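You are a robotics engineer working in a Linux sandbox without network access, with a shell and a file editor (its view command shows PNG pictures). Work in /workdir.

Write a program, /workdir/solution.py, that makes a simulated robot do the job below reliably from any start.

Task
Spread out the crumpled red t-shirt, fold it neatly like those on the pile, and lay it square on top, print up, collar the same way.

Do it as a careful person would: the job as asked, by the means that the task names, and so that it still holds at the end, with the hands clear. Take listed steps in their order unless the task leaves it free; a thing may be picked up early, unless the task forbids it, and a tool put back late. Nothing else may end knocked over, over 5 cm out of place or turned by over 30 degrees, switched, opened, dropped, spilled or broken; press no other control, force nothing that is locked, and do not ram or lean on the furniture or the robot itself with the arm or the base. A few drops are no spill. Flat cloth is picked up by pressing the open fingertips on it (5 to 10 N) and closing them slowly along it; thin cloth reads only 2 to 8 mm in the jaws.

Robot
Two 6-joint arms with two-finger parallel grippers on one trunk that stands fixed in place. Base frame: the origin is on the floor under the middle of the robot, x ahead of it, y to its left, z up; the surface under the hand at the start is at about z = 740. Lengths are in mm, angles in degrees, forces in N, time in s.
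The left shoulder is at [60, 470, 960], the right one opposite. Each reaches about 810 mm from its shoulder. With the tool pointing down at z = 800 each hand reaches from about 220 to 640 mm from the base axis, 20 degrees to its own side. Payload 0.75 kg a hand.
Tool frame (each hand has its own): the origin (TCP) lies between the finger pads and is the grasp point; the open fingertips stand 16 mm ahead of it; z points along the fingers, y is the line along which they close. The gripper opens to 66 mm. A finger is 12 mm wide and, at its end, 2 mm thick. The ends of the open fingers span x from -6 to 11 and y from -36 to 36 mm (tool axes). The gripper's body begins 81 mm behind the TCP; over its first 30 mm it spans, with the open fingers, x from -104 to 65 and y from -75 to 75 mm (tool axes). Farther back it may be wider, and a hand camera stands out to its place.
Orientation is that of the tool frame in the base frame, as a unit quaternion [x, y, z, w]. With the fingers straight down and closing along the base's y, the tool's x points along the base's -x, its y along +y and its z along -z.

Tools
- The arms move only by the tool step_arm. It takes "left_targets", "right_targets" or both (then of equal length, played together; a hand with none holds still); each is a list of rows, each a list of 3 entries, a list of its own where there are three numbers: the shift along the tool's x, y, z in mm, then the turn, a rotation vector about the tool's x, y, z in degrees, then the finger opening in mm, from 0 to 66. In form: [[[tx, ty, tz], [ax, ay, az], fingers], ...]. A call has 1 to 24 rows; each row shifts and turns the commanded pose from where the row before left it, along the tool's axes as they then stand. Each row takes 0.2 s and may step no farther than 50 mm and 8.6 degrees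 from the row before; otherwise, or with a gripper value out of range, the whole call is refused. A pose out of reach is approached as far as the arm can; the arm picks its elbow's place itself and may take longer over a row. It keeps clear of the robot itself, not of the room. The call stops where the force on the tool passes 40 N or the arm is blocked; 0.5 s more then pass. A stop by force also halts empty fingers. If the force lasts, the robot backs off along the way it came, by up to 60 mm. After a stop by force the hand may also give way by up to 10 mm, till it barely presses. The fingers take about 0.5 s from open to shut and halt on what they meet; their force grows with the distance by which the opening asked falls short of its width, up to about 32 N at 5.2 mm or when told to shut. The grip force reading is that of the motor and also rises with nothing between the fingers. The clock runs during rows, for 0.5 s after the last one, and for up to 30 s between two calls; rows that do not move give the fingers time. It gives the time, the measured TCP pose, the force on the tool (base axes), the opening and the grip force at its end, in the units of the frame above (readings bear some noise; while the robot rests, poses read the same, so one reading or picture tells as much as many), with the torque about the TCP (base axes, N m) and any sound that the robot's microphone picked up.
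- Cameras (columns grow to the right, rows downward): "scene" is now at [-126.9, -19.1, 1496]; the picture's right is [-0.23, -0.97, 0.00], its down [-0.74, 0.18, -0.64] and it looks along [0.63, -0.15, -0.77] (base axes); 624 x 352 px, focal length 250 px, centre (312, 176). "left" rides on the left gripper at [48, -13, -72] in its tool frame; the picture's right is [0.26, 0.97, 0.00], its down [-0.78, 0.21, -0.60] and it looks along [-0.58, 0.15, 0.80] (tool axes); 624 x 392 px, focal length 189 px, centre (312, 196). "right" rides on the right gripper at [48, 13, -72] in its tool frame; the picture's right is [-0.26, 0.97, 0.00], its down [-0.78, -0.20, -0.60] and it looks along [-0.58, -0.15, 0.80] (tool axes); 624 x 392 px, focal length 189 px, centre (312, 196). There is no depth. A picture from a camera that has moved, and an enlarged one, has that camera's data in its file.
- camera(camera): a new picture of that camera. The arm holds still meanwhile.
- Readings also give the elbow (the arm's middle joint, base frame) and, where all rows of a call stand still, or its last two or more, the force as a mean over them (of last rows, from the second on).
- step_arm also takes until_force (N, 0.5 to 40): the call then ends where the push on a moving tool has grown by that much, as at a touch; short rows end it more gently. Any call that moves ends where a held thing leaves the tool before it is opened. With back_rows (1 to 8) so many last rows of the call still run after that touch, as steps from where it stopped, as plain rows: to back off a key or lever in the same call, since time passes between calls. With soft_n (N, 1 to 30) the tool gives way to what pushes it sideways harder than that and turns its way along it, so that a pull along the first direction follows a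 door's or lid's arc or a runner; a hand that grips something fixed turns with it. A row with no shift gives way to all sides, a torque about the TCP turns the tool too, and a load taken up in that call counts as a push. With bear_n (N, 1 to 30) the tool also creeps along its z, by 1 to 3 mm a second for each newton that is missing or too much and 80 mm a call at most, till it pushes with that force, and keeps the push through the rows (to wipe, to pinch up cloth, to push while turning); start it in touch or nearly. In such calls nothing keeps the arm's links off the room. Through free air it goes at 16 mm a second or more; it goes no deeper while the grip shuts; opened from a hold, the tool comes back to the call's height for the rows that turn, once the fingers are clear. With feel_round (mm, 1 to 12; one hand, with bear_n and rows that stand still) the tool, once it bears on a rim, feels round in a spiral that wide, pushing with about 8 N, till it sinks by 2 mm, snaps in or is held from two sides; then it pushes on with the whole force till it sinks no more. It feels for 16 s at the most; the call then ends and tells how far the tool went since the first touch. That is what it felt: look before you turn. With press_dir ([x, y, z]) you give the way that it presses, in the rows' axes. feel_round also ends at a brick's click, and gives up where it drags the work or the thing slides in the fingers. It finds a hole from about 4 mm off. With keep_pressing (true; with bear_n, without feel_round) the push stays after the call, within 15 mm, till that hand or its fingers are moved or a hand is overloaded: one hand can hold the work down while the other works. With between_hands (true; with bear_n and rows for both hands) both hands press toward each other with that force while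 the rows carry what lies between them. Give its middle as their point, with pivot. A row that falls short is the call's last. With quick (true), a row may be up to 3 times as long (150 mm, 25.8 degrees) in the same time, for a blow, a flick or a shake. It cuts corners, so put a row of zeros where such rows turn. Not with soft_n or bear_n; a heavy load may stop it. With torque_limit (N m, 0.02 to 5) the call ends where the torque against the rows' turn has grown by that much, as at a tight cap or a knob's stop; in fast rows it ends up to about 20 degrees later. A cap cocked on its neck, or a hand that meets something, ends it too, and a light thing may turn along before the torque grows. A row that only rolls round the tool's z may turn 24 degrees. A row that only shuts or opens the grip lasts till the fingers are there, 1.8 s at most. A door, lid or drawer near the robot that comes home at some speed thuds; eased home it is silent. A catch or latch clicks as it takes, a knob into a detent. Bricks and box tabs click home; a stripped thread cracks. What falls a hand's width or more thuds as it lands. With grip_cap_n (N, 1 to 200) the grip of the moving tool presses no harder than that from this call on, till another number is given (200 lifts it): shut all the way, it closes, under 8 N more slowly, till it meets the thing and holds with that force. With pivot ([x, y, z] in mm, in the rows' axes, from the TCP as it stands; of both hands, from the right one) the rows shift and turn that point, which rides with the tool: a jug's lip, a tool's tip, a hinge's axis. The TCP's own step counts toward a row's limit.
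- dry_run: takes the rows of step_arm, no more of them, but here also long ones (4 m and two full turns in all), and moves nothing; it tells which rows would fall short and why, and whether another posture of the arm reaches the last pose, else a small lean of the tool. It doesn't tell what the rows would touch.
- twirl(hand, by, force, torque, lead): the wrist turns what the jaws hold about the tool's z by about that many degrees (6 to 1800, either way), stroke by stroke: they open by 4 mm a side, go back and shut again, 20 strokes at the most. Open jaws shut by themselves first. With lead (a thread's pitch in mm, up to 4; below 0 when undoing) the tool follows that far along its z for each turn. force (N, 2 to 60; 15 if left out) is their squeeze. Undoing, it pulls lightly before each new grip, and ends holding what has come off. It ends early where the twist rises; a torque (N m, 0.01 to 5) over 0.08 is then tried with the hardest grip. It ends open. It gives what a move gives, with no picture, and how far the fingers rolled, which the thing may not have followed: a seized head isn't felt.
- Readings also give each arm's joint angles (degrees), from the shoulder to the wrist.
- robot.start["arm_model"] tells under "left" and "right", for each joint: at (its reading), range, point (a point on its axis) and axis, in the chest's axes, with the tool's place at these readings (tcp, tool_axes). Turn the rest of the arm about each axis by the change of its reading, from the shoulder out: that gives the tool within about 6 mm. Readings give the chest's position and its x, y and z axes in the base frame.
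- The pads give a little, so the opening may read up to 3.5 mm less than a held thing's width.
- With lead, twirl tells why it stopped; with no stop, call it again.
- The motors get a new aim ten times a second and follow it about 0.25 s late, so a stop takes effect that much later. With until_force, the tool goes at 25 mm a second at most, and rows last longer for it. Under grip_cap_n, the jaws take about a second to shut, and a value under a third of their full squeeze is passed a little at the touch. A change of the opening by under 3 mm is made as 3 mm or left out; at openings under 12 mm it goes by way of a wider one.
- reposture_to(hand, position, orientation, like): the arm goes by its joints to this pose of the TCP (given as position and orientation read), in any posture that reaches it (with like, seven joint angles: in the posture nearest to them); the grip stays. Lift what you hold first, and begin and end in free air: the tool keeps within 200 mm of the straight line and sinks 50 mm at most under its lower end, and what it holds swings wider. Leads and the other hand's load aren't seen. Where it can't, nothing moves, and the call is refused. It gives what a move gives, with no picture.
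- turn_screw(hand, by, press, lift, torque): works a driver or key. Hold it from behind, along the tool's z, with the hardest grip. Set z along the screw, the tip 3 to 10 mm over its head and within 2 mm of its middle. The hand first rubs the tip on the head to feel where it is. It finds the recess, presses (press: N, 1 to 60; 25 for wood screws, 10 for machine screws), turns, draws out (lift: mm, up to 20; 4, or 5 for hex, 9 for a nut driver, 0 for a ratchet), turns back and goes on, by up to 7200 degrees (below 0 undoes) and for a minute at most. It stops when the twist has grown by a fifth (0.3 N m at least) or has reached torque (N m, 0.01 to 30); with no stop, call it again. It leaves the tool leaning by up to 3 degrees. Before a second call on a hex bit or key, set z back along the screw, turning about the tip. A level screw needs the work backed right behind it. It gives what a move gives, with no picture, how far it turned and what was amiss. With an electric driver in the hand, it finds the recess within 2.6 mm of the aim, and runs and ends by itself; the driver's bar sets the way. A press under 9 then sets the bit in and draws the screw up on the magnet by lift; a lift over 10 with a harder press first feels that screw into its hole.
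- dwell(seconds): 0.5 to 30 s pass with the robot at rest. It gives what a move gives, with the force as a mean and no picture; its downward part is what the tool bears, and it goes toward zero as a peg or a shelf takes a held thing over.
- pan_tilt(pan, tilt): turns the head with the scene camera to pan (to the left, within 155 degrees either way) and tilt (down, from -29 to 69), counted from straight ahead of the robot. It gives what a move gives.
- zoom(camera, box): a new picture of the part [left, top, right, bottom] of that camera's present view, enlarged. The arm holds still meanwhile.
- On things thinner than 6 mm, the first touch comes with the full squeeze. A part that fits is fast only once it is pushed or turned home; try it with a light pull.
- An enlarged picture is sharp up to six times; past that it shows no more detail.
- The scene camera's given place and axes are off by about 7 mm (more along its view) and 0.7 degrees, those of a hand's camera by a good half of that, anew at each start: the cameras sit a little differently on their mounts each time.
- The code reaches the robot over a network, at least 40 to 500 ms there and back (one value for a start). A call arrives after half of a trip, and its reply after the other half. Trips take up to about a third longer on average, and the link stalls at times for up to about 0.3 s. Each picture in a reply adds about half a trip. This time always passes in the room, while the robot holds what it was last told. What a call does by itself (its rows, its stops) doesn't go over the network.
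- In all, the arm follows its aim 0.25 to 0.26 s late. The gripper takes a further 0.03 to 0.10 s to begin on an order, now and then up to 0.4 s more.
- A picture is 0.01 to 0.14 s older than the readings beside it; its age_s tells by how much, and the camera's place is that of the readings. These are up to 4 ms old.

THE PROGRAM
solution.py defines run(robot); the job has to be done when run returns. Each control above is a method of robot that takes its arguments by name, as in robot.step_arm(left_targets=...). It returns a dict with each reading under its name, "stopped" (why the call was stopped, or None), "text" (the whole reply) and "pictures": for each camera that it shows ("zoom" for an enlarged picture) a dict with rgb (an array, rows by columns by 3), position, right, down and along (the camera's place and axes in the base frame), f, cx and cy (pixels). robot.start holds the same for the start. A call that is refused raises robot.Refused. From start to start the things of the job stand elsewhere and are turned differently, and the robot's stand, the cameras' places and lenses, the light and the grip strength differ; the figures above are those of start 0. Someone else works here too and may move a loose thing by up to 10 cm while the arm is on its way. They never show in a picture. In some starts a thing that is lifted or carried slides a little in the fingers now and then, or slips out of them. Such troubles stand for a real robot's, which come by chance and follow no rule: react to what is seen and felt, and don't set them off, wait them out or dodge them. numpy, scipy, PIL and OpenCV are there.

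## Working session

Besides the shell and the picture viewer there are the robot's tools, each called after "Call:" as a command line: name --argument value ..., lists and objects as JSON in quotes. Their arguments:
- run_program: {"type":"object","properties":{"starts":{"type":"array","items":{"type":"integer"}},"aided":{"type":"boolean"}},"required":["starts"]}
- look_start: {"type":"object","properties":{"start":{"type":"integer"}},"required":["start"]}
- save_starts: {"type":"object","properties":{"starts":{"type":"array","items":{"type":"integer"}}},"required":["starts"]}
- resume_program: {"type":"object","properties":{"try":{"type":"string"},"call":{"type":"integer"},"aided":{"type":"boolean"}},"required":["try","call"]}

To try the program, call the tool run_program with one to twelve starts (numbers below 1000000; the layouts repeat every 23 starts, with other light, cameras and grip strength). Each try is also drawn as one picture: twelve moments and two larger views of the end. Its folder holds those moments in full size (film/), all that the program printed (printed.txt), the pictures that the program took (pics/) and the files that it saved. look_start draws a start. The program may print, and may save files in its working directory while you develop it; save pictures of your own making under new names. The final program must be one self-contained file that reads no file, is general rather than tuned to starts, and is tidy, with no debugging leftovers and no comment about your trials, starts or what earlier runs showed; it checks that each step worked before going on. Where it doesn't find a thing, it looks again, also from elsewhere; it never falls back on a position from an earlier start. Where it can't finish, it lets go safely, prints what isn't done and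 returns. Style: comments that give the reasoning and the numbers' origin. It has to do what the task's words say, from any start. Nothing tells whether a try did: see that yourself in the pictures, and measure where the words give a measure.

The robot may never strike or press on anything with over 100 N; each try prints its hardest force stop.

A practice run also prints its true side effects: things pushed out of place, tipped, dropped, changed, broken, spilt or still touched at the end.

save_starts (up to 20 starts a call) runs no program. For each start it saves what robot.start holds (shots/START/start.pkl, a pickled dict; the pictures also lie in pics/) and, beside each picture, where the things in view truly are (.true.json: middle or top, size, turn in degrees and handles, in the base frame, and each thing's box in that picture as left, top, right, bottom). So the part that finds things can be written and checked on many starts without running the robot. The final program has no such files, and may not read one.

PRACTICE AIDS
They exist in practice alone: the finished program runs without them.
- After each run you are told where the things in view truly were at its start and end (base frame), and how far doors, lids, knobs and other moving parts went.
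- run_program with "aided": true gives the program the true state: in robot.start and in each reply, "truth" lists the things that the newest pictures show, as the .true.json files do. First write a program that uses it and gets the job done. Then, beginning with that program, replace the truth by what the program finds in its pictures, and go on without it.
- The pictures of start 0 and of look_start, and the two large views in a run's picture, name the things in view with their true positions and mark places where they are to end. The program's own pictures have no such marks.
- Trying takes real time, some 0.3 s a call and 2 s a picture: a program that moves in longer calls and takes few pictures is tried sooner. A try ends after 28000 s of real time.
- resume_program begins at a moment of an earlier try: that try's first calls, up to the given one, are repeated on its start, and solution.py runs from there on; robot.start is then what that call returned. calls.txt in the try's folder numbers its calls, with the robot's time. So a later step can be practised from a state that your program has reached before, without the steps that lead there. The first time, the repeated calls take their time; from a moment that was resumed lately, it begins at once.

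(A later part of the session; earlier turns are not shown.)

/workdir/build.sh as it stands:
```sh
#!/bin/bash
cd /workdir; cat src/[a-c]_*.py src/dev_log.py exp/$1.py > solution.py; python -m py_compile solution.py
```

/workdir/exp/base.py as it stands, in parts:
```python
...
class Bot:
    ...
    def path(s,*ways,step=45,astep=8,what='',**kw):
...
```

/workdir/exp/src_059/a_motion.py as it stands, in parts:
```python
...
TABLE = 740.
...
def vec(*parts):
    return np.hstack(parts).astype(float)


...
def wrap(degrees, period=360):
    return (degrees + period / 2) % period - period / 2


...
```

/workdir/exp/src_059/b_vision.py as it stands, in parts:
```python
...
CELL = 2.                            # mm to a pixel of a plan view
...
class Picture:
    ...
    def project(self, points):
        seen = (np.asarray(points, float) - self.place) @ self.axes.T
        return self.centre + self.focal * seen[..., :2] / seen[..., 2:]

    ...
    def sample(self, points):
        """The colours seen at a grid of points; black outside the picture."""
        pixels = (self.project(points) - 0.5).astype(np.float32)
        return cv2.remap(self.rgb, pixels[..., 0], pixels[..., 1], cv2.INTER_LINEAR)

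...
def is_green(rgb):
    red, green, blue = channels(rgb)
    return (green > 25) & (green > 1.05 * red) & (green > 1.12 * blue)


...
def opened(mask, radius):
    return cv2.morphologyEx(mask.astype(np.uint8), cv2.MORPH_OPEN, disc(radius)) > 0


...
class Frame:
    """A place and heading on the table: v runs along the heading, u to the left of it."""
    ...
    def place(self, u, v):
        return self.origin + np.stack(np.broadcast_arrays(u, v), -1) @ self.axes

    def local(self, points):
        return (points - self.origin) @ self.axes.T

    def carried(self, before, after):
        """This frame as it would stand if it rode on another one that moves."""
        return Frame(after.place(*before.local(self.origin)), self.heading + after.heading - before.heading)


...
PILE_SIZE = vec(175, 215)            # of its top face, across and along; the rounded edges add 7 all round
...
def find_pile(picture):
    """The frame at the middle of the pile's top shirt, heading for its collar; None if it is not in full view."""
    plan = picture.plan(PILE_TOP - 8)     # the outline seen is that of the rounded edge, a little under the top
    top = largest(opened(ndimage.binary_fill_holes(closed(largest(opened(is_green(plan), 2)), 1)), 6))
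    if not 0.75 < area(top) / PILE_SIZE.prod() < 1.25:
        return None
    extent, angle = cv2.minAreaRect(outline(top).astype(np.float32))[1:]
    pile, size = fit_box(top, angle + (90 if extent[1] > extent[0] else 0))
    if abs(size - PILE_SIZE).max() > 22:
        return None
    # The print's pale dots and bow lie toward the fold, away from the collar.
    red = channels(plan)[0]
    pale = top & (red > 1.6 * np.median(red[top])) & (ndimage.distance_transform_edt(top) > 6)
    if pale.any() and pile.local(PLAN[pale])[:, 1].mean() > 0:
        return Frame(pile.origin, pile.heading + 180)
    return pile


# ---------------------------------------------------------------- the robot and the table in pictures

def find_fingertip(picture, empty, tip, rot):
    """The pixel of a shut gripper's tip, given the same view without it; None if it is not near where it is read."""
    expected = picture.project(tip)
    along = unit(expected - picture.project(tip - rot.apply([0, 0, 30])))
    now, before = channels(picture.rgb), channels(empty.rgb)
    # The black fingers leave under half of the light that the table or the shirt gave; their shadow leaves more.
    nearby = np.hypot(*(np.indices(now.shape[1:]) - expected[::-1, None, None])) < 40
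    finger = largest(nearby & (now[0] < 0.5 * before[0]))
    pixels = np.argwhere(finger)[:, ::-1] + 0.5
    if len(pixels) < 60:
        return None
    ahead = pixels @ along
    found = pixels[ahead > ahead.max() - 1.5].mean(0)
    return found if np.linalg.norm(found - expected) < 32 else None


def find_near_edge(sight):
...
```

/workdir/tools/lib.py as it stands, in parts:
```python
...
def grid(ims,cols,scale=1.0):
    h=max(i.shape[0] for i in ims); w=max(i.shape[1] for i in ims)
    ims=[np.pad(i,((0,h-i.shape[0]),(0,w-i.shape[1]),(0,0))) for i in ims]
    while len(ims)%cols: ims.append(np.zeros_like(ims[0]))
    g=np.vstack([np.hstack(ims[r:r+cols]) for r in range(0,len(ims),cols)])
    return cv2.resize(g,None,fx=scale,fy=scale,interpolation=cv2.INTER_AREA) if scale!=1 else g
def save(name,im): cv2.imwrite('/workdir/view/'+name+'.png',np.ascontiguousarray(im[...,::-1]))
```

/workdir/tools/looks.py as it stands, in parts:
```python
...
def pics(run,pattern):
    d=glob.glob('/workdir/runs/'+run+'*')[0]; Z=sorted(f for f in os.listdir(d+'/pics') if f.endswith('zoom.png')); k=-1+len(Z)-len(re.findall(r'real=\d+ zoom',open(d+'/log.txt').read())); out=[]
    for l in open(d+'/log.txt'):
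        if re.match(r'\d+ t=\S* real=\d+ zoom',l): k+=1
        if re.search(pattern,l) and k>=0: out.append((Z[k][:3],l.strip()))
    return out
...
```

View /workdir/view/a.png

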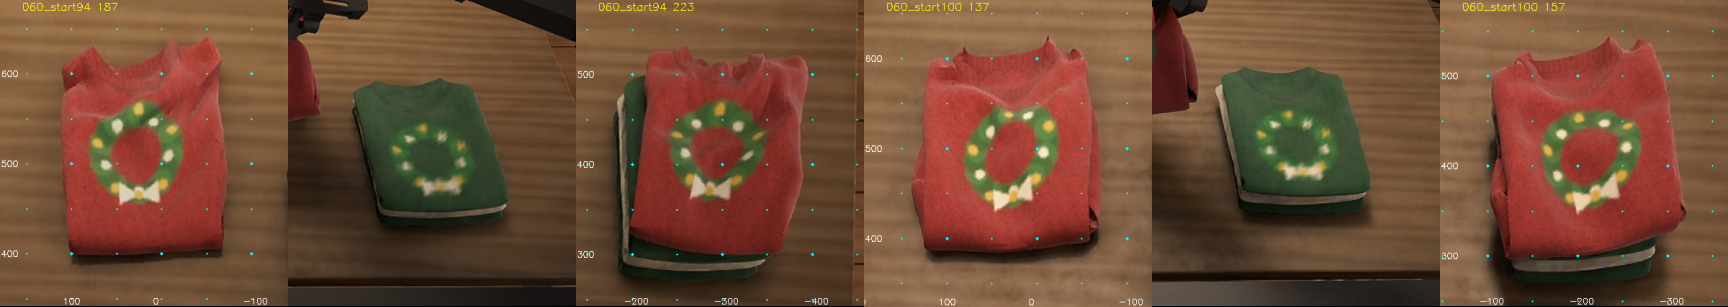

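```bash
cd /workdir; for r in 060_start100 060_start94 058_start76 059_start89; do echo == $r; grep -n -E '^trial' runs/$r/log.txt | tail -1 | cut -d: -f1 | while read n; do sed -n "$((n-3)),$((n+7))p" runs/$r/log.txt | cut -c1-230; done; done; awk '/SETBACK check_on_pile/{f=1} f' runs/060_start100/log.txt | cut -c1-200 | head -120
```

```text
== 060_start100
125 t=202.9 real=17 step_arm carry<steer | l [451, -167, 829] F[4, -4, 4] gap 7.2/8 w[10, 24, 49] | r [450, -287, 821] F[-8, -2, 3] gap 7.6/9 w[33, 29, -9]
126 t= real=4 zoom zoom<glance
misfit 2.0
trial 0 [-3. -0.] 0.0 miss 4.089986593994439 at [array([60., 39., 27.]), array([-60.,  35.,  19.])] grip 36.96752876002925
127 t=204.2 real=14 step_arm lay_on_pile<attempt | l [448, -162, 828] F[-6, 10, 1] gap 7.2/8 w[8, 29, 51] | r [449, -288, 821] F[-5, -1, -2] gap 7.6/8 w[32, 30, -8]
128 t=206.0 real=61 step_arm wipe<wipe_off | l [445, -115, 863] F[13, -18, -2] gap 38.2/0 w[6, 50, 52] | r [449, -340, 862] F[-2, 0, -7] gap 37.4/0 w[29, 39, -11]
129 t=209.9 real=10 step_arm step_aside<wipe_off | l [300, 467, 978] F[7, 0, 1] gap 41.0/0 w[1, 76, 0] | r [302, -469, 978] F[8, 1, 2] gap 40.7/0 w[1, 76, -2]
130 t= real=1 zoom zoom<search
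on pile [21.  2.] 6.0 [201. 219.] out 10.410762820379404 edges [32. -5.  3.  7.]
demand the shirt does not lie square on the pile False
SETBACK check_on_pile the shirt does not lie square on the pile
== 060_start94
176 t=289.3 real=25 step_arm carry<steer | l [426, -196, 828] F[2, -6, 3] gap 7.3/19 w[21, 21, 36] | r [417, -269, 822] F[-7, -2, 3] gap 8.7/24 w[25, 23, 8]
177 t= real=6 zoom zoom<glance
misfit 3.0
trial 1 [6. 3.] 3.0 miss 11.923156561975972 at [array([34., 27., 26.]), array([-38.,  13.,  20.])] grip 21.52705562063087
178 t=290.6 real=21 step_arm lay_on_pile<attempt | l [425, -195, 828] F[-12, 17, 2] gap 7.3/19 w[18, 24, 40] | r [418, -269, 822] F[-7, -2, 3] gap 8.7/24 w[25, 23, 8]
179 t=292.4 real=28 step_arm wipe<wipe_off | l [423, -144, 855] F[14, -21, -3] gap 38.4/0 w[12, 48, 45] | r [419, -320, 861] F[-1, 0, -6] gap 37.8/0 w[24, 33, 3]
180 t=296.3 real=9 step_arm step_aside<wipe_off | l [303, 461, 975] F[9, 0, 1] gap 38.4/0 w[1, 77, 1] | r [299, -468, 975] F[2, 0, -4] gap 40.6/0 w[0, 77, 0]
181 t= real=1 zoom zoom<search
on pile [-6.  2.] -5.5 [175. 217.] out 7.070794290011776 edges [ 1. 10.  2.  2.]
demand None True
182 t= real=1 zoom zoom<search
== 058_start76
128 t=184.7 real=11 step_arm carry<steer | l [476, -183, 827] F[1, 0, 1] gap 6.2/20 w[64, 7, -7] | r [474, -263, 821] F[-9, -3, 2] gap 6.4/21 w[26, 32, 1]
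129 t= real=1 zoom zoom<glance
misfit 3.4
trial 1 [-3. -0.] -4.5 miss 12.273050904114939 at [array([48., 38., 25.]), array([-31.,  33.,  19.])] grip 37.36229055664032
130 t=187.0 real=30 step_arm wipe<wipe_off | l [469, -126, 832] F[-1, -2, -5] gap 38.2/0 w[10, 43, 48] | r [474, -311, 853] F[-1, 1, -6] gap 38.5/0 w[25, 40, -3]
131 t=190.8 real=6 step_arm step_aside<wipe_off | l [306, 468, 975] F[8, 0, 1] gap 38.2/0 w[1, 77, -1] | r [302, -469, 983] F[7, 0, 1] gap 38.5/0 w[0, 78, 0]
132 t= real=1 zoom zoom<search
on pile [14. -1.] 2.0 [187. 214.] out 9.194182093788712 edges [17. -7. -1.  2.]
demand None True
133 t= real=1 zoom zoom<search
on pile [14. -1.] 2.0 [187. 214.] out 9.194182093788712 edges [17. -7. -1.  2.]
== 059_start89
127 t=198.5 real=12 step_arm carry<steer | l [449, -149, 827] F[0, -1, 3] gap 6.7/17 w[-1, 36, 65] | r [465, -267, 820] F[-7, -1, 2] gap 7.4/12 w[32, 33, -14]
128 t= real=2 zoom zoom<glance
misfit 1.8
trial 0 [-3.  2.] 0.0 miss 3.4356877782702924 at [array([65., 30., 25.]), array([-54.,  27.,  18.])] grip 29.736413890112182
129 t=199.5 real=10 step_arm lay_on_pile<attempt | l [447, -146, 824] F[4, -6, -2] gap 6.9/17 w[-1, 38, 65] | r [465, -268, 822] F[-4, 0, -2] gap 7.4/12 w[31, 34, -12]
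130 t=201.1 real=33 step_arm wipe<wipe_off | l [439, -98, 865] F[11, -16, -2] gap 37.9/0 w[1, 52, 62] | r [472, -314, 862] F[-1, 1, -5] gap 38.4/0 w[28, 43, -14]
131 t=204.7 real=6 step_arm step_aside<wipe_off | l [304, 465, 977] F[7, 0, 2] gap 41.0/0 w[1, 76, -1] | r [302, -470, 982] F[7, 0, 1] gap 38.4/0 w[1, 77, -1]
132 t= real=1 zoom zoom<search
on pile [-3. -3.] -2.5 [210. 210.] out 14.71982085944272 edges [20. 18. -6.  8.]
demand None True
133 t= real=1 zoom zoom<search
SETBACK check_on_pile the shirt does not lie square on the pile
131 t=211.3 real=1 step_arm let_go<set_down | l [299, 469, 978] F[6, -1, 1] gap 30.2/0 w[1, 76, 0] | r [301, -471, 978] F[8, -1, 1] gap 29.5/0 w[1, 76, -1]
132 t=213.1 real=2 step_arm step_aside<let_go | l [299, 470, 978] F[5, 0, 1] gap 40.0/0 w[1, 76, -1] | r [300, -474, 979] F[2, 0, -4] gap 39.6/0 w[1, 77, -2]
133 t= real=1 zoom zoom<search
134 t=216.1 real=3 step_arm hover<pinch | r [511, -277, 867] F[4, 1, 4] gap 35.6/0 w[0, 69, 23]
135 t= real=1 zoom zoom<glance
136 t=217.7 real=9 step_arm press<press_and_shut | r [506, -278, 810] F[3, 1, 4] gap 35.6/0 w[0, 60, 23]
137 t=218.7 real=18 step_arm press<press_and_shut | r [507, -277, 807] F[2, 0, 8] gap 35.6/0 w[0, 59, 23]
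138 t=220.0 real=29 step_arm press<press_and_shut | r [507, -275, 806] F[-2, 1, 12] gap 2.9/33 w[1, 58, 23]
139 t=222.9 real=31 step_arm carry<take_off_pile | r [411, -237, 1274] F[-8, -6, -12] gap 2.9/33 w[0, 96, 0]
140 t=224.0 real=7 step_arm let_go<set_down | l [298, 469, 978] F[1, -1, 0] gap 30.2/0 w[1, 76, -1]
141 t=225.7 real=14 step_arm step_aside<let_go | l [299, 472, 980] F[5, 0, -1] gap 40.0/0 w[1, 77, -1]
142 t=227.8 real=28 step_arm set_down<take_off_pile | r [401, 63, 1275] F[-7, -12, -10] gap 2.9/33 w[-1, 43, 0]
143 t=230.2 real=29 step_arm set_down<take_off_pile | r [479, 68, 947] F[-12, -15, -4] gap 2.9/33 w[0, 53, 0]
144 t=231.8 real=20 step_arm set_down<take_off_pile | r [345, 65, 787] F[-9, -17, 1] gap 2.5/33 w[-1, 69, 0]
145 t=232.9 real=11 step_arm let_go<set_down | r [344, 65, 787] F[-8, -17, 0] gap 29.5/0 w[-1, 69, 0]
146 t=236.7 real=19 step_arm step_aside<let_go | r [303, -468, 980] F[4, -1, -3] gap 39.6/0 w[1, 77, -1]
147 t= real=1 zoom zoom<search
pile at [ 417. -208.] 6
148 t=241.0 real=8 step_arm push_pile<move_pile | r [426, -73, 768] F[-12, -15, 2] gap 65.5/0 w[-13, 89, 138]
149 t=243.8 real=45 step_arm feel_down<push_pile | r [427, -71, 758] F[2, 1, -1] gap 65.5/0 w[-13, 88, 138]
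    !! stopped in row 10 (right hand): the force on the tool changed by as much as was asked; the commanded pose now lies on the row's line, as far along as the tool got ["stopped in row 10 (right han
touch [427. -71. 758.] -0.6 stopped in row 10 
150 t=245.5 real=26 step_arm push_pile<move_pile | r [422, -109, 749] F[10, 14, -5] gap 65.9/0 w[-13, 80, 137]
pushed [ 422. -109.  749.] [-5. -2. -9.] -4.6
151 t=246.9 real=8 step_arm push_pile<move_pile | r [422, -146, 755] F[6, 8, -4] gap 65.9/0 w[-14, 74, 137]
pushed [ 422. -146.  755.] [-4. -1. -7.] -4.3
152 t=248.2 real=4 step_arm push_pile<move_pile | r [424, -177, 759] F[9, 11, -1] gap 65.5/0 w[-14, 70, 137]
pushed [ 424. -177.  759.] [-2.  2. -2.] -0.6
153 t=249.6 real=4 step_arm push_pile<move_pile | r [422, -206, 761] F[7, 11, 5] gap 65.5/0 w[-15, 65, 137]
pushed [ 422. -206.  761.] [-3.  7.  5.] 4.8
154 t=250.9 real=4 step_arm push_pile<move_pile | r [423, -236, 763] F[8, 11, 3] gap 65.5/0 w[-15, 62, 137]
pushed [ 423. -236.  763.] [-0. 12.  9.] 2.8
155 t=255.2 real=7 step_arm push_pile<move_pile | r [301, -470, 982] F[8, 0, 2] gap 39.6/0 w[1, 78, -1]
156 t= real=2 zoom zoom<search
pile at [ 403. -342.] -4
157 t= real=2 zoom zoom<search
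chain left 54 191 219
chain right 78 119 185
spread None area 0.19 print 0.0
158 t=259.4 real=7 step_arm hover<pinch | l [549, 33, 798] F[3, -1, 3] gap 36.0/0 w[0, 49, 0]
159 t= real=4 zoom zoom<glance
160 t=261.1 real=15 step_arm press<press_and_shut | l [548, 33, 749] F[-4, 4, 20] gap 35.6/0 w[0, 42, 0]
161 t=262.7 real=25 step_arm press<press_and_shut | l [540, 25, 748] F[-14, 8, 6] gap 0.0/26 w[0, 43, 0]
162 t=264.1 real=20 step_arm pinch<shake_out | l [552, 40, 750] F[8, -3, 1] gap 43.6/0 w[0, 43, 0]
163 t=265.6 real=26 step_arm hover<pinch | l [539, 37, 802] F[2, -1, 3] gap 43.9/0 w[0, 47, 0]
164 t=266.9 real=20 step_arm press<press_and_shut | l [540, 35, 750] F[-17, 15, 17] gap 43.9/0 w[0, 41, 0]
165 t=268.4 real=22 step_arm press<press_and_shut | l [533, 26, 748] F[-15, 10, 8] gap 0.0/26 w[0, 41, 0]
166 t=269.9 real=19 step_arm pinch<shake_out | l [546, 43, 750] F[7, -2, 2] gap 51.5/0 w[-1, 42, 1]
167 t=271.6 real=21 step_arm hover<pinch | l [528, 38, 800] F[3, -2, 4] gap 51.8/0 w[-1, 45, 1]
168 t=273.1 real=22 step_arm press<press_and_shut | l [528, 37, 750] F[-1, 0, 0] gap 51.8/0 w[-1, 40, 1]
    !! stopped in row 3 (left hand): the force on the tool passed its limit at 40 N (the readings are from after the stop); the commanded pose is now the measured one ['stopped in row 3 (left hand): t
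169 t=274.0 real=9 step_arm press<press_and_shut | l [530, 35, 750] F[-1, 0, 5] gap 51.8/0 w[0, 39, 1]
170 t=274.9 real=12 step_arm press<press_and_shut | l [531, 34, 750] F[-8, 8, 15] gap 51.8/0 w[0, 39, 1]
171 t=276.6 real=13 step_arm press<press_and_shut | l [523, 26, 749] F[-6, 0, 8] gap 0.0/26 w[0, 39, 1]
172 t=278.1 real=11 step_arm pinch<shake_out | l [538, 44, 750] F[11, -4, 1] gap 59.4/0 w[-1, 40, 1]
SETBACK spread_out the fingers get no hold of the cloth
173 t=279.2 real=8 step_arm let_go<set_down | l [531, 38, 750] F[10, -8, 1] gap 30.2/0 w[0, 40, 1] | r [299, -471, 982] F[0, 0, -1] gap 29.5/0 w[1, 78, -2]
174 t=282.7 real=34 step_arm step_aside<let_go | l [304, 469, 981] F[7, 0, 1] gap 40.3/0 w[1, 77, -1] | r [299, -472, 979] F[5, -1, -2] gap 39.6/0 w[1, 78, -2]
175 t= real=1 zoom zoom<search
176 t= real=1 zoom zoom<search
pile at [ 403. -342.] -4
177 t= real=1 zoom zoom<search
chain left 59 189 199
chain right 78 125 162
spread None area 0.18 print 0.0
178 t=286.9 real=5 step_arm hover<pinch | l [344, 70, 801] F[2, -2, 3] gap 36.4/0 w[0, 60, 0]
179 t= real=4 zoom zoom<glance
180 t=288.6 real=17 step_arm press<press_and_shut | l [344, 67, 751] F[-2, 1, 14] gap 36.4/0 w[0, 52, 0]
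181 t=290.0 real=21 step_arm press<press_and_shut | l [343, 65, 751] F[0, -5, 16] gap 5.4/22 w[0, 52, 0]
182 t=293.6 real=58 step_arm carry<take_lowest_end | l [361, -70, 1300] F[-6, 11, -9] gap 4.3/33 w[0, 44, 0]
183 t=296.7 real=35 step_arm carry<take_lowest_end | l [363, 186, 1120] F[2, -2, 4] gap 4.3/33 w[0, 108, 0]
184 t= real=3 zoom zoom<glance
trail 82.0
185 t=300.2 real=45 step_arm carry<take_lowest_end | l [361, -68, 1188] F[-6, 12, -9] gap 4.3/33 w[-1, 60, 0]
186 t=303.1 real=34 step_arm carry<take_lowest_end | l [366, 189, 993] F[8, -8, 3] gap 4.3/33 w[0, 84, 0]
187 t= real=4 zoom zoom<glance
trail 230.0
188 t=306.8 real=32 step_arm hover<pinch | r [336, -26, 799] F[2, 3, 3] gap 39.6/0 w[0, 66, 0]
189 t= real=2 zoom zoom<glance
190 t=308.5 real=11 step_arm press<press_and_shut | r [332, -24, 741] F[1, 0, 3] gap 39.6/0 w[0, 59, 0]
191 t=309.4 real=6 step_arm press<press_and_shut | r [333, -22, 741] F[-1, -3, 11] gap 39.6/0 w[0, 58, 0]
192 t=310.7 real=10 step_arm press<press_and_shut | r [334, -22, 740] F[1, 0, 11] gap 2.5/33 w[0, 58, 0]
193 t=312.1 real=12 step_arm carry<lay_by_diagonal | l [366, 188, 891] F[1, -2, 4] gap 4.3/32 w[0, 64, -1]
194 t=313.2 real=10 step_arm let_go<lay_by_diagonal | l [366, 189, 888] F[-1, 0, 1] gap 30.2/0 w[0, 64, -1]
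195 t=315.9 real=21 step_arm step_aside<let_go | l [301, 467, 978] F[7, -1, 1] gap 40.3/0 w[1, 77, -1]
196 t=319.6 real=35 step_arm carry<take_lowest_end | r [363, 89, 1300] F[-7, -12, -11] gap 2.5/33 w[0, 38, 0]
197 t=322.7 real=21 step_arm carry<take_lowest_end | r [364, -170, 1121] F[0, 2, 3] gap 2.5/33 w[1, 109, 0]
198 t= real=2 zoom zoom<glance
trail 176.0
199 t=326.6 real=23 step_arm hover<pinch | l [390, -14, 799] F[2, -4, 4] gap 40.3/0 w[0, 72, 0]
200 t= real=2 zoom zoom<glance
201 t=328.3 real=9 step_arm press<press_and_shut | l [391, -17, 750] F[0, 0, 10] gap 40.3/0 w[0, 65, 0]
202 t=329.6 real=9 step_arm press<press_and_shut | l [390, -18, 749] F[2, -4, 12] gap 4.0/33 w[0, 65, 0]
203 t=333.2 real=31 step_arm carry<stretch | l [521, 271, 1134] F[2, -1, 0] gap 4.0/33 w[1, 94, -1] | r [521, -130, 1128] F[14, 11, 9] gap 2.5/33 w[1, 78, -1]
204 t= real=2 zoom zoom<stretch
span 400.62292719167965 sag 12.868310011415815 slack 1.102239479640336
205 t=337.4 real=30 step_arm carry<lay_by_diagonal | l [616, 266, 771] F[-15, 6, 2] gap 4.0/33 w[0, 68, 0] | r [617, -129, 775] F[4, 3, 2] gap 2.5/33 w[0, 52, -1]
206 t=338.5 real=9 step_arm let_go<lay_by_diagonal | l [618, 265, 771] F[-3, 1, 2] gap 29.9/0 w[0, 68, 0] | r [618, -130, 773] F[-2, -1, 3] gap 29.5/0 w[0, 52, 0]
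207 t=342.2 real=15 step_arm step_aside<let_go | l [303, 471, 979] F[7, -1, 1] gap 40.0/0 w[1, 76, -2] | r [304, -468, 982] F[8, 1, 1] gap 39.6/0 w[1, 78, -1]
208 t= real=1 zoom zoom<search
chain left 74 190 334
chain right 69 189 344
spread None area 0.49 print 2896.0
209 t=345.2 real=3 step_arm hover<pinch | l [499, 237, 799] F[-3, 2, 2] gap 35.6/0 w[0, 61, 0]
210 t= real=1 zoom zoom<glance
211 t=346.9 real=3 step_arm press<press_and_shut | l [503, 234, 745] F[-6, 4, 12] gap 35.6/0 w[0, 54, 0]
212 t=348.2 real=10 step_arm press<press_and_shut | l [504, 232, 745] F[-7, 3, 7] gap 1.8/33 w[0, 54, 0]
213 t=352.2 real=37 step_arm carry<take_lowest_end | l [359, -69, 1304] F[-6, 11, -11] gap 1.8/33 w[-1, 44, 0]
214 t=355.3 real=22 step_arm carry<take_lowest_end | l [363, 189, 1112] F[4, -5, 4] gap 1.8/33 w[0, 106, 0]
215 t= real=3 zoom zoom<glance
trail 118.0
216 t=358.8 real=22 step_arm carry<take_lowest_end | l [359, -67, 1226] F[-4, 9, -7] gap 1.8/32 w[-1, 52, 0]
217 t=361.7 real=21 step_arm carry<take_lowest_end | l [365, 187, 1032] F[8, -9, 4] gap 1.8/33 w[0, 92, 0]
218 t= real=2 zoom zoom<glance
trail 218.0
219 t=365.6 real=25 step_arm hover<pinch | r [424, -13, 801] F[3, 4, 3] gap 39.6/0 w[0, 72, 0]
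220 t= real=2 zoom zoom<glance
221 t=367.3 real=9 step_arm press<press_and_shut | r [424, -12, 741] F[-9, -12, 10] gap 39.6/0 w[0, 66, 0]
222 t=368.6 real=10 step_arm press<press_and_shut | r [423, -8, 741] F[-9, -10, 9] gap 2.9/33 w[0, 66, 0]
```

View /workdir/runs/060_start100/film.png

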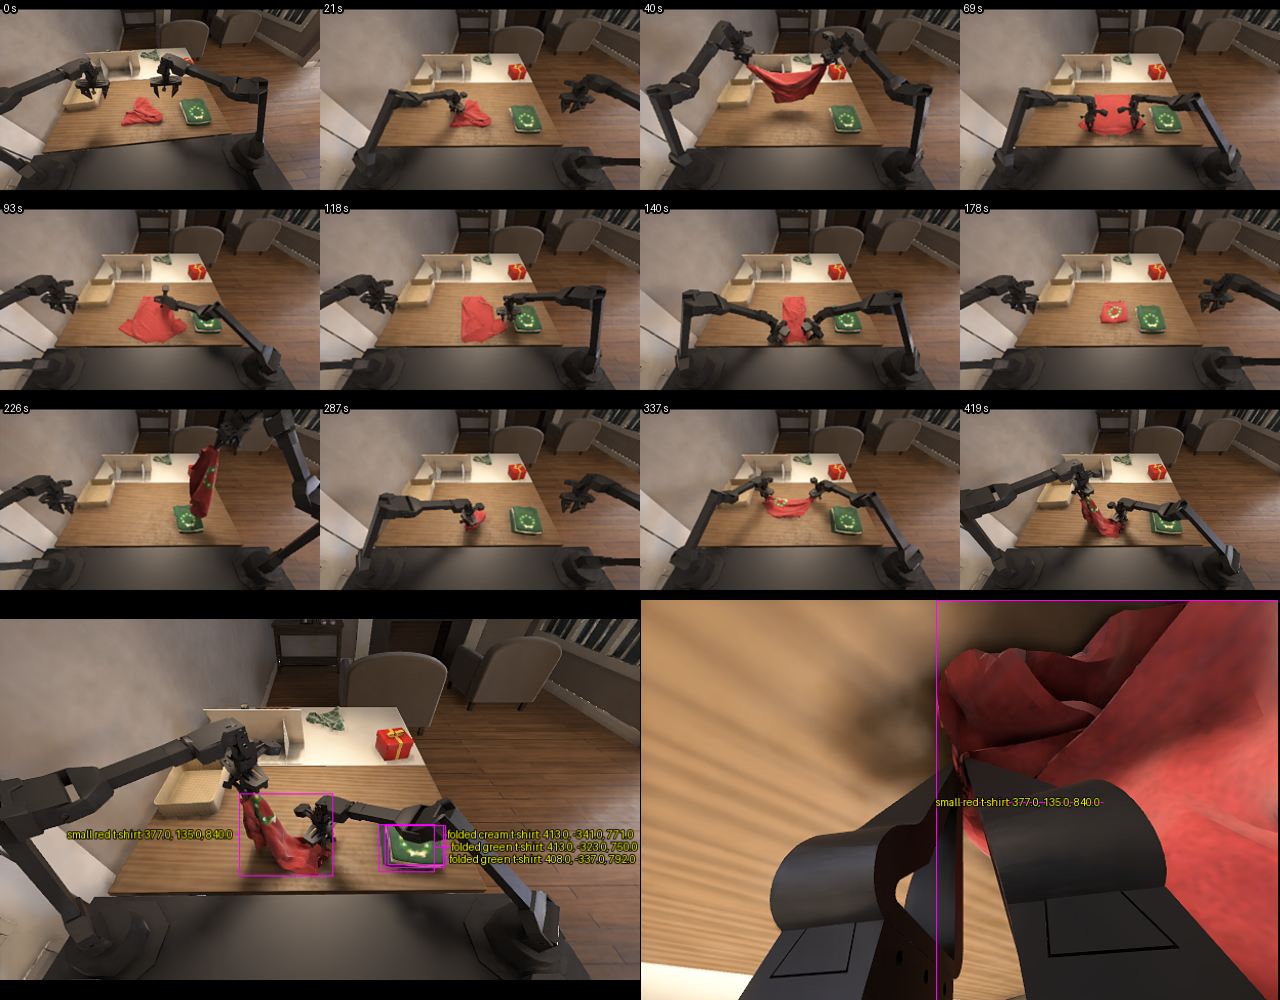

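```bash
cd /workdir; cat tools/tr.py; python - <<'E'
p='src/b_vision.py'; s=open(p).read()
a='''# ---------------------------------------------------------------- the robot and the table in pictures'''
s=s.replace('''    return pile


'''+a,'''    return pile


def find_foot(picture, pile):
    """The frame at the middle of the pile's near lower edge, which shows even under a shirt; None if it does not."""
    u, v = np.meshgrid(np.arange(-160, 161, CELL), np.arange(-170, -60, CELL))
    green = opened(is_green(picture.sample(np.dstack([pile.place(u, v), np.full(u.shape, TABLE + 10)]))), 1)
    seen = green.any(0)
    us, vs = u[0, seen], v[green.argmax(0), 0][seen]
    if len(us) * CELL < 0.7 * PILE_SIZE[0]:
        return None
    middle = abs(us - np.median(us)) < 60
    line = np.polyfit(us[middle], vs[middle], 1)
    # The corners are round, so the edge is taken to end where it has fallen back by 12 mm.
    straight = us[abs(vs - np.polyval(line, us)) < 12]
    if abs(len(straight) * CELL - PILE_SIZE[0]) > 35:
        return None
    return Frame(pile.place(straight.mean(), np.polyval(line, straight.mean())), pile.heading - np.degrees(np.arctan(line[0])))


'''+a)
open(p,'w').write(s)
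E
./build.sh wall; cat > tools/foot.py <<'E'
import sys; sys.path.insert(0,'/workdir/tools'); from looks import *
ims=[]
for run in sys.argv[1:]:
    T=pics(run,'^trial 0')[0][0]; A=[n for n,l in pics(run,'^pile at') if n<T][-1]; B=pics(run,'^on pile')[0][0]
    a,b=pic(run+':'+A),pic(run+':'+B); pile=S.find_pile(a)
    if pile is None: A=[n for n,l in pics(run,'^pile at') if n<T][-2]; a=pic(run+':'+A); pile=S.find_pile(a)
    f0,f1=S.find_foot(a,pile),S.find_foot(b,pile)
    print(run,A,B,[f and (pile.local(f.origin).round(1),round(S.wrap(f.heading-pile.heading),1)) for f in (f0,f1)],end=' ')
    if f0 and f1:
        q=pile.carried(f0,f1); print('moved',pile.local(q.origin).round(),round(S.wrap(q.heading-pile.heading),1),pics(run,'^on pile')[0][1][:26])
    else: print()
    for p,f in((a,f0),(b,f1)):
        im=p.rgb.copy(); 
        if f:
            for uu in(-88,0,88): cv2.circle(im,tuple(p.project(S.vec(f.place(uu,0),750)).astype(int).tolist()),3,(0,255,255),-1)
        ims.append(cv2.resize(im,(420,300)))
save('a',grid(ims,4))
E
python tools/foot.py 060_start100 060_start94 059_start89 059_start85 058_start76 058_start69 057_start67 057_start68 056_start64 055_start65
```

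```text
import sys; sys.path.insert(0,'/workdir/tools'); from looks import *
ims=[]
for run in sys.argv[1:]:
    P=pics(run,'^packet')[-1][0]; O=pics(run,'^on pile'); H=[n for n,l in pics(run,'^pile at') if n>P][0]
    p=pic(run+':'+P); g=S.Sight(p,753); c=S.PLAN[g.mask].mean(0)
    ims.append(Canvas(p,z=753,x0=c[0]-170,x1=c[0]+170,y0=c[1]-160,y1=c[1]+160,k=0.8,label=run+' '+P).im)
    h=pic(run+':'+H).rgb; ims.append(cv2.resize(h,(int(h.shape[1]*425/h.shape[0]),425))[:,:400].copy())
    p=pic(run+':'+O[-1][0]); g=S.Sight(p,814); c=S.PLAN[g.mask].mean(0)
    ims.append(Canvas(p,z=814,x0=c[0]-170,x1=c[0]+170,y0=c[1]-160,y1=c[1]+160,k=0.8,label=run+' '+O[-1][0]).im)
save('a',grid(ims,6,0.72))
060_start100 146 157 [None, (array([ 1.000e-01, -1.041e+02]), np.float64(0.7))] 
060_start94 194 213 [(array([ -3.2, -90. ]), np.float64(-12.5)), None] 
059_start89 148 159 [(array([ -7. , -79.6]), np.float64(-16.1)), None] 
059_start85 153 179 [(array([-12., -90.]), np.float64(-1.9)), (array([ -1.1, -88.9]), np.float64(-3.3))] moved [9. 1.] -1.4 on pile [-18.   9.] -12.0 
058_start76 139 158 [(array([  -1.9, -104.7]), np.float64(-1.5)), (array([   0. , -104.4]), np.float64(-1.7))] moved [2. 0.] -0.2 on pile [14. -1.] 2.0 [187
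058_start69 142 167 [None, (array([  -1. , -101.5]), np.float64(6.9))] 
057_start67 158 176 [None, (array([   1.2, -103.4]), np.float64(0.6))] 
057_start68 185 210 [(array([ -8.6, -91. ]), np.float64(-20.5)), None] 
056_start64 168 178 [None, None] 
055_start65 141 167 [(array([  0.3, -83.1]), np.float64(-10.5)), None] 
```

View /workdir/view/a.png

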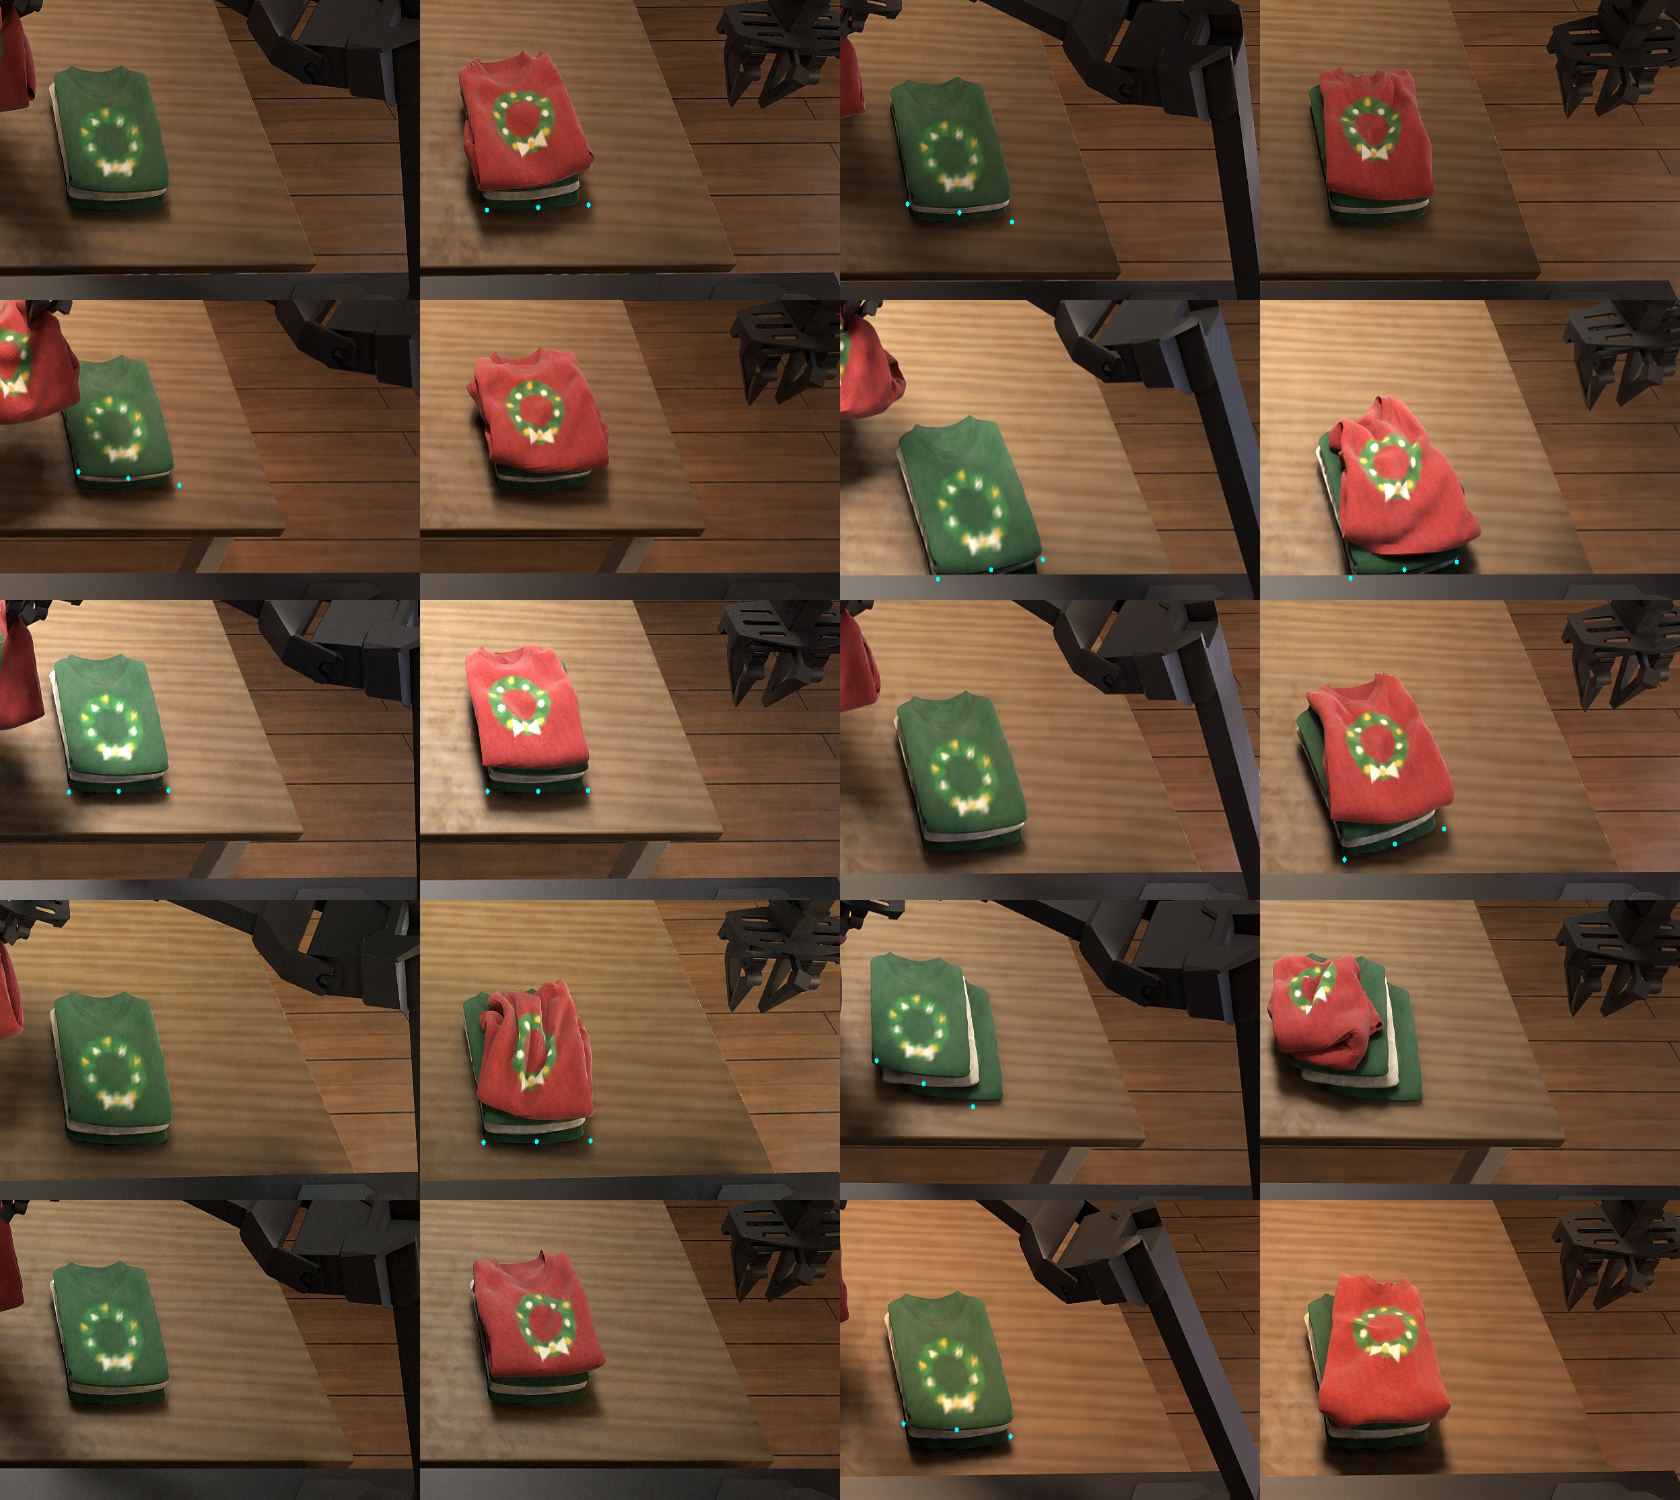

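```bash
cd /workdir; cp exp/src_059/b_vision.py src/b_vision.py; for r in runs/060* runs/059* runs/058* runs/057*; do echo $r; grep -E '^(touch|pushed)' $r/log.txt | sed -E 's/\[ */[/g' | awk '/^touch/{printf "\n  T%s:", $4} /^pushed/{printf " %s/%s/%s",$4,$7,$8}' | tr -d ']'; echo; done
```

```text
runs/060_start100

  T743.: 746./-6./-4.9 748./-6./-4.2 749./-6./-4.6 748./-5./-5.2
  T758.: 749./-9./-4.6 755./-7./-4.3 759./-2./-0.6 761./5./4.8 763./9./2.8
runs/060_start94

  T751.: 751./-7./-3.6 754./-8./-3.8
  T748.: 751./-5./-4.3 751./-7./-4.9 752./-8./-0.1 753./-7./-2.1
  T746.: 745./-9./-4.1 752./-7./-4.6 751./-7./-3.1
runs/059_start85

  T742.: 746./-5./-5.2 747./-5./-5.8 748./-5./-1.9 751./-1./3.1
  T741.: 741./-9./-5.2 747./-7./-4.7 748./-6./-4.0 747./-5./-5.5
  T743.: 748./-4./-5.2 749./-3./-6.7
runs/059_start89

  T764.: 747./-11./-3.9 753./-9./-4.4
  T745.: 745./-9./-3.7 750./-8./-4.0 750./-8./-4.2 749./-9./-2.3
  T744.: 744./-9./-4.8 748./-9./-6.0 748./-9./-3.7
runs/058_start69

  T742.: 746./-5./-4.8 747./-5./-5.1 748./-5./-5.5 748./-4./-3.4 748./-3./-0.4 751./1./3.4
  T784.: 765./7./4.1 751./-3./1.2 752./-5./-1.4 752./-7./-2.6 755./-6./-4.0 755./-6./-3.3
  T741.: 744./-5./-4.8 747./-4./-5.3 747./-3./-4.4
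  T741.: 744./-6./-5.4 747./-5./-5.6
  T741.: 743./-7./-5.8 748./-4./-4.1
runs/058_start76

  T743.: 744./-7./-3.3 746./-9./-4.9 749./-7./-5.0 748./-7./-4.2
  T743.: 744./-9./-1.5 745./-11./-5.3 747./-9./-3.7 748./-8./-4.5
  T743.: 745./-7./-5.9 752./-3./-0.8
runs/057_start67

  T742.: 746./-5./-5.5 747./-5./-4.4 746./-5./-4.8 747./-6./-4.4 747./-6./-0.3 751./-2./1.3
  T744.: 745./-8./-2.9 749./-9./-3.7 750./-7./-4.8 750./-6./-5.0 749./-6./-4.9 751./-4./-4.7
  T743.: 747./-4./-5.0 750./-2./-2.6
runs/057_start68

  T743.: 743./-8./-3.9 746./-9./-4.7 747./-8./-5.1 747./-8./-4.5 747./-8./-4.7
  T758.: 746./-12./-4.7 750./-12./-5.0 752./-10./-3.5 753./-9./-3.8 754./-8./-3.8 754./-8./-5.0
  T743.: 746./-6./-4.5 749./-5./-1.9
```

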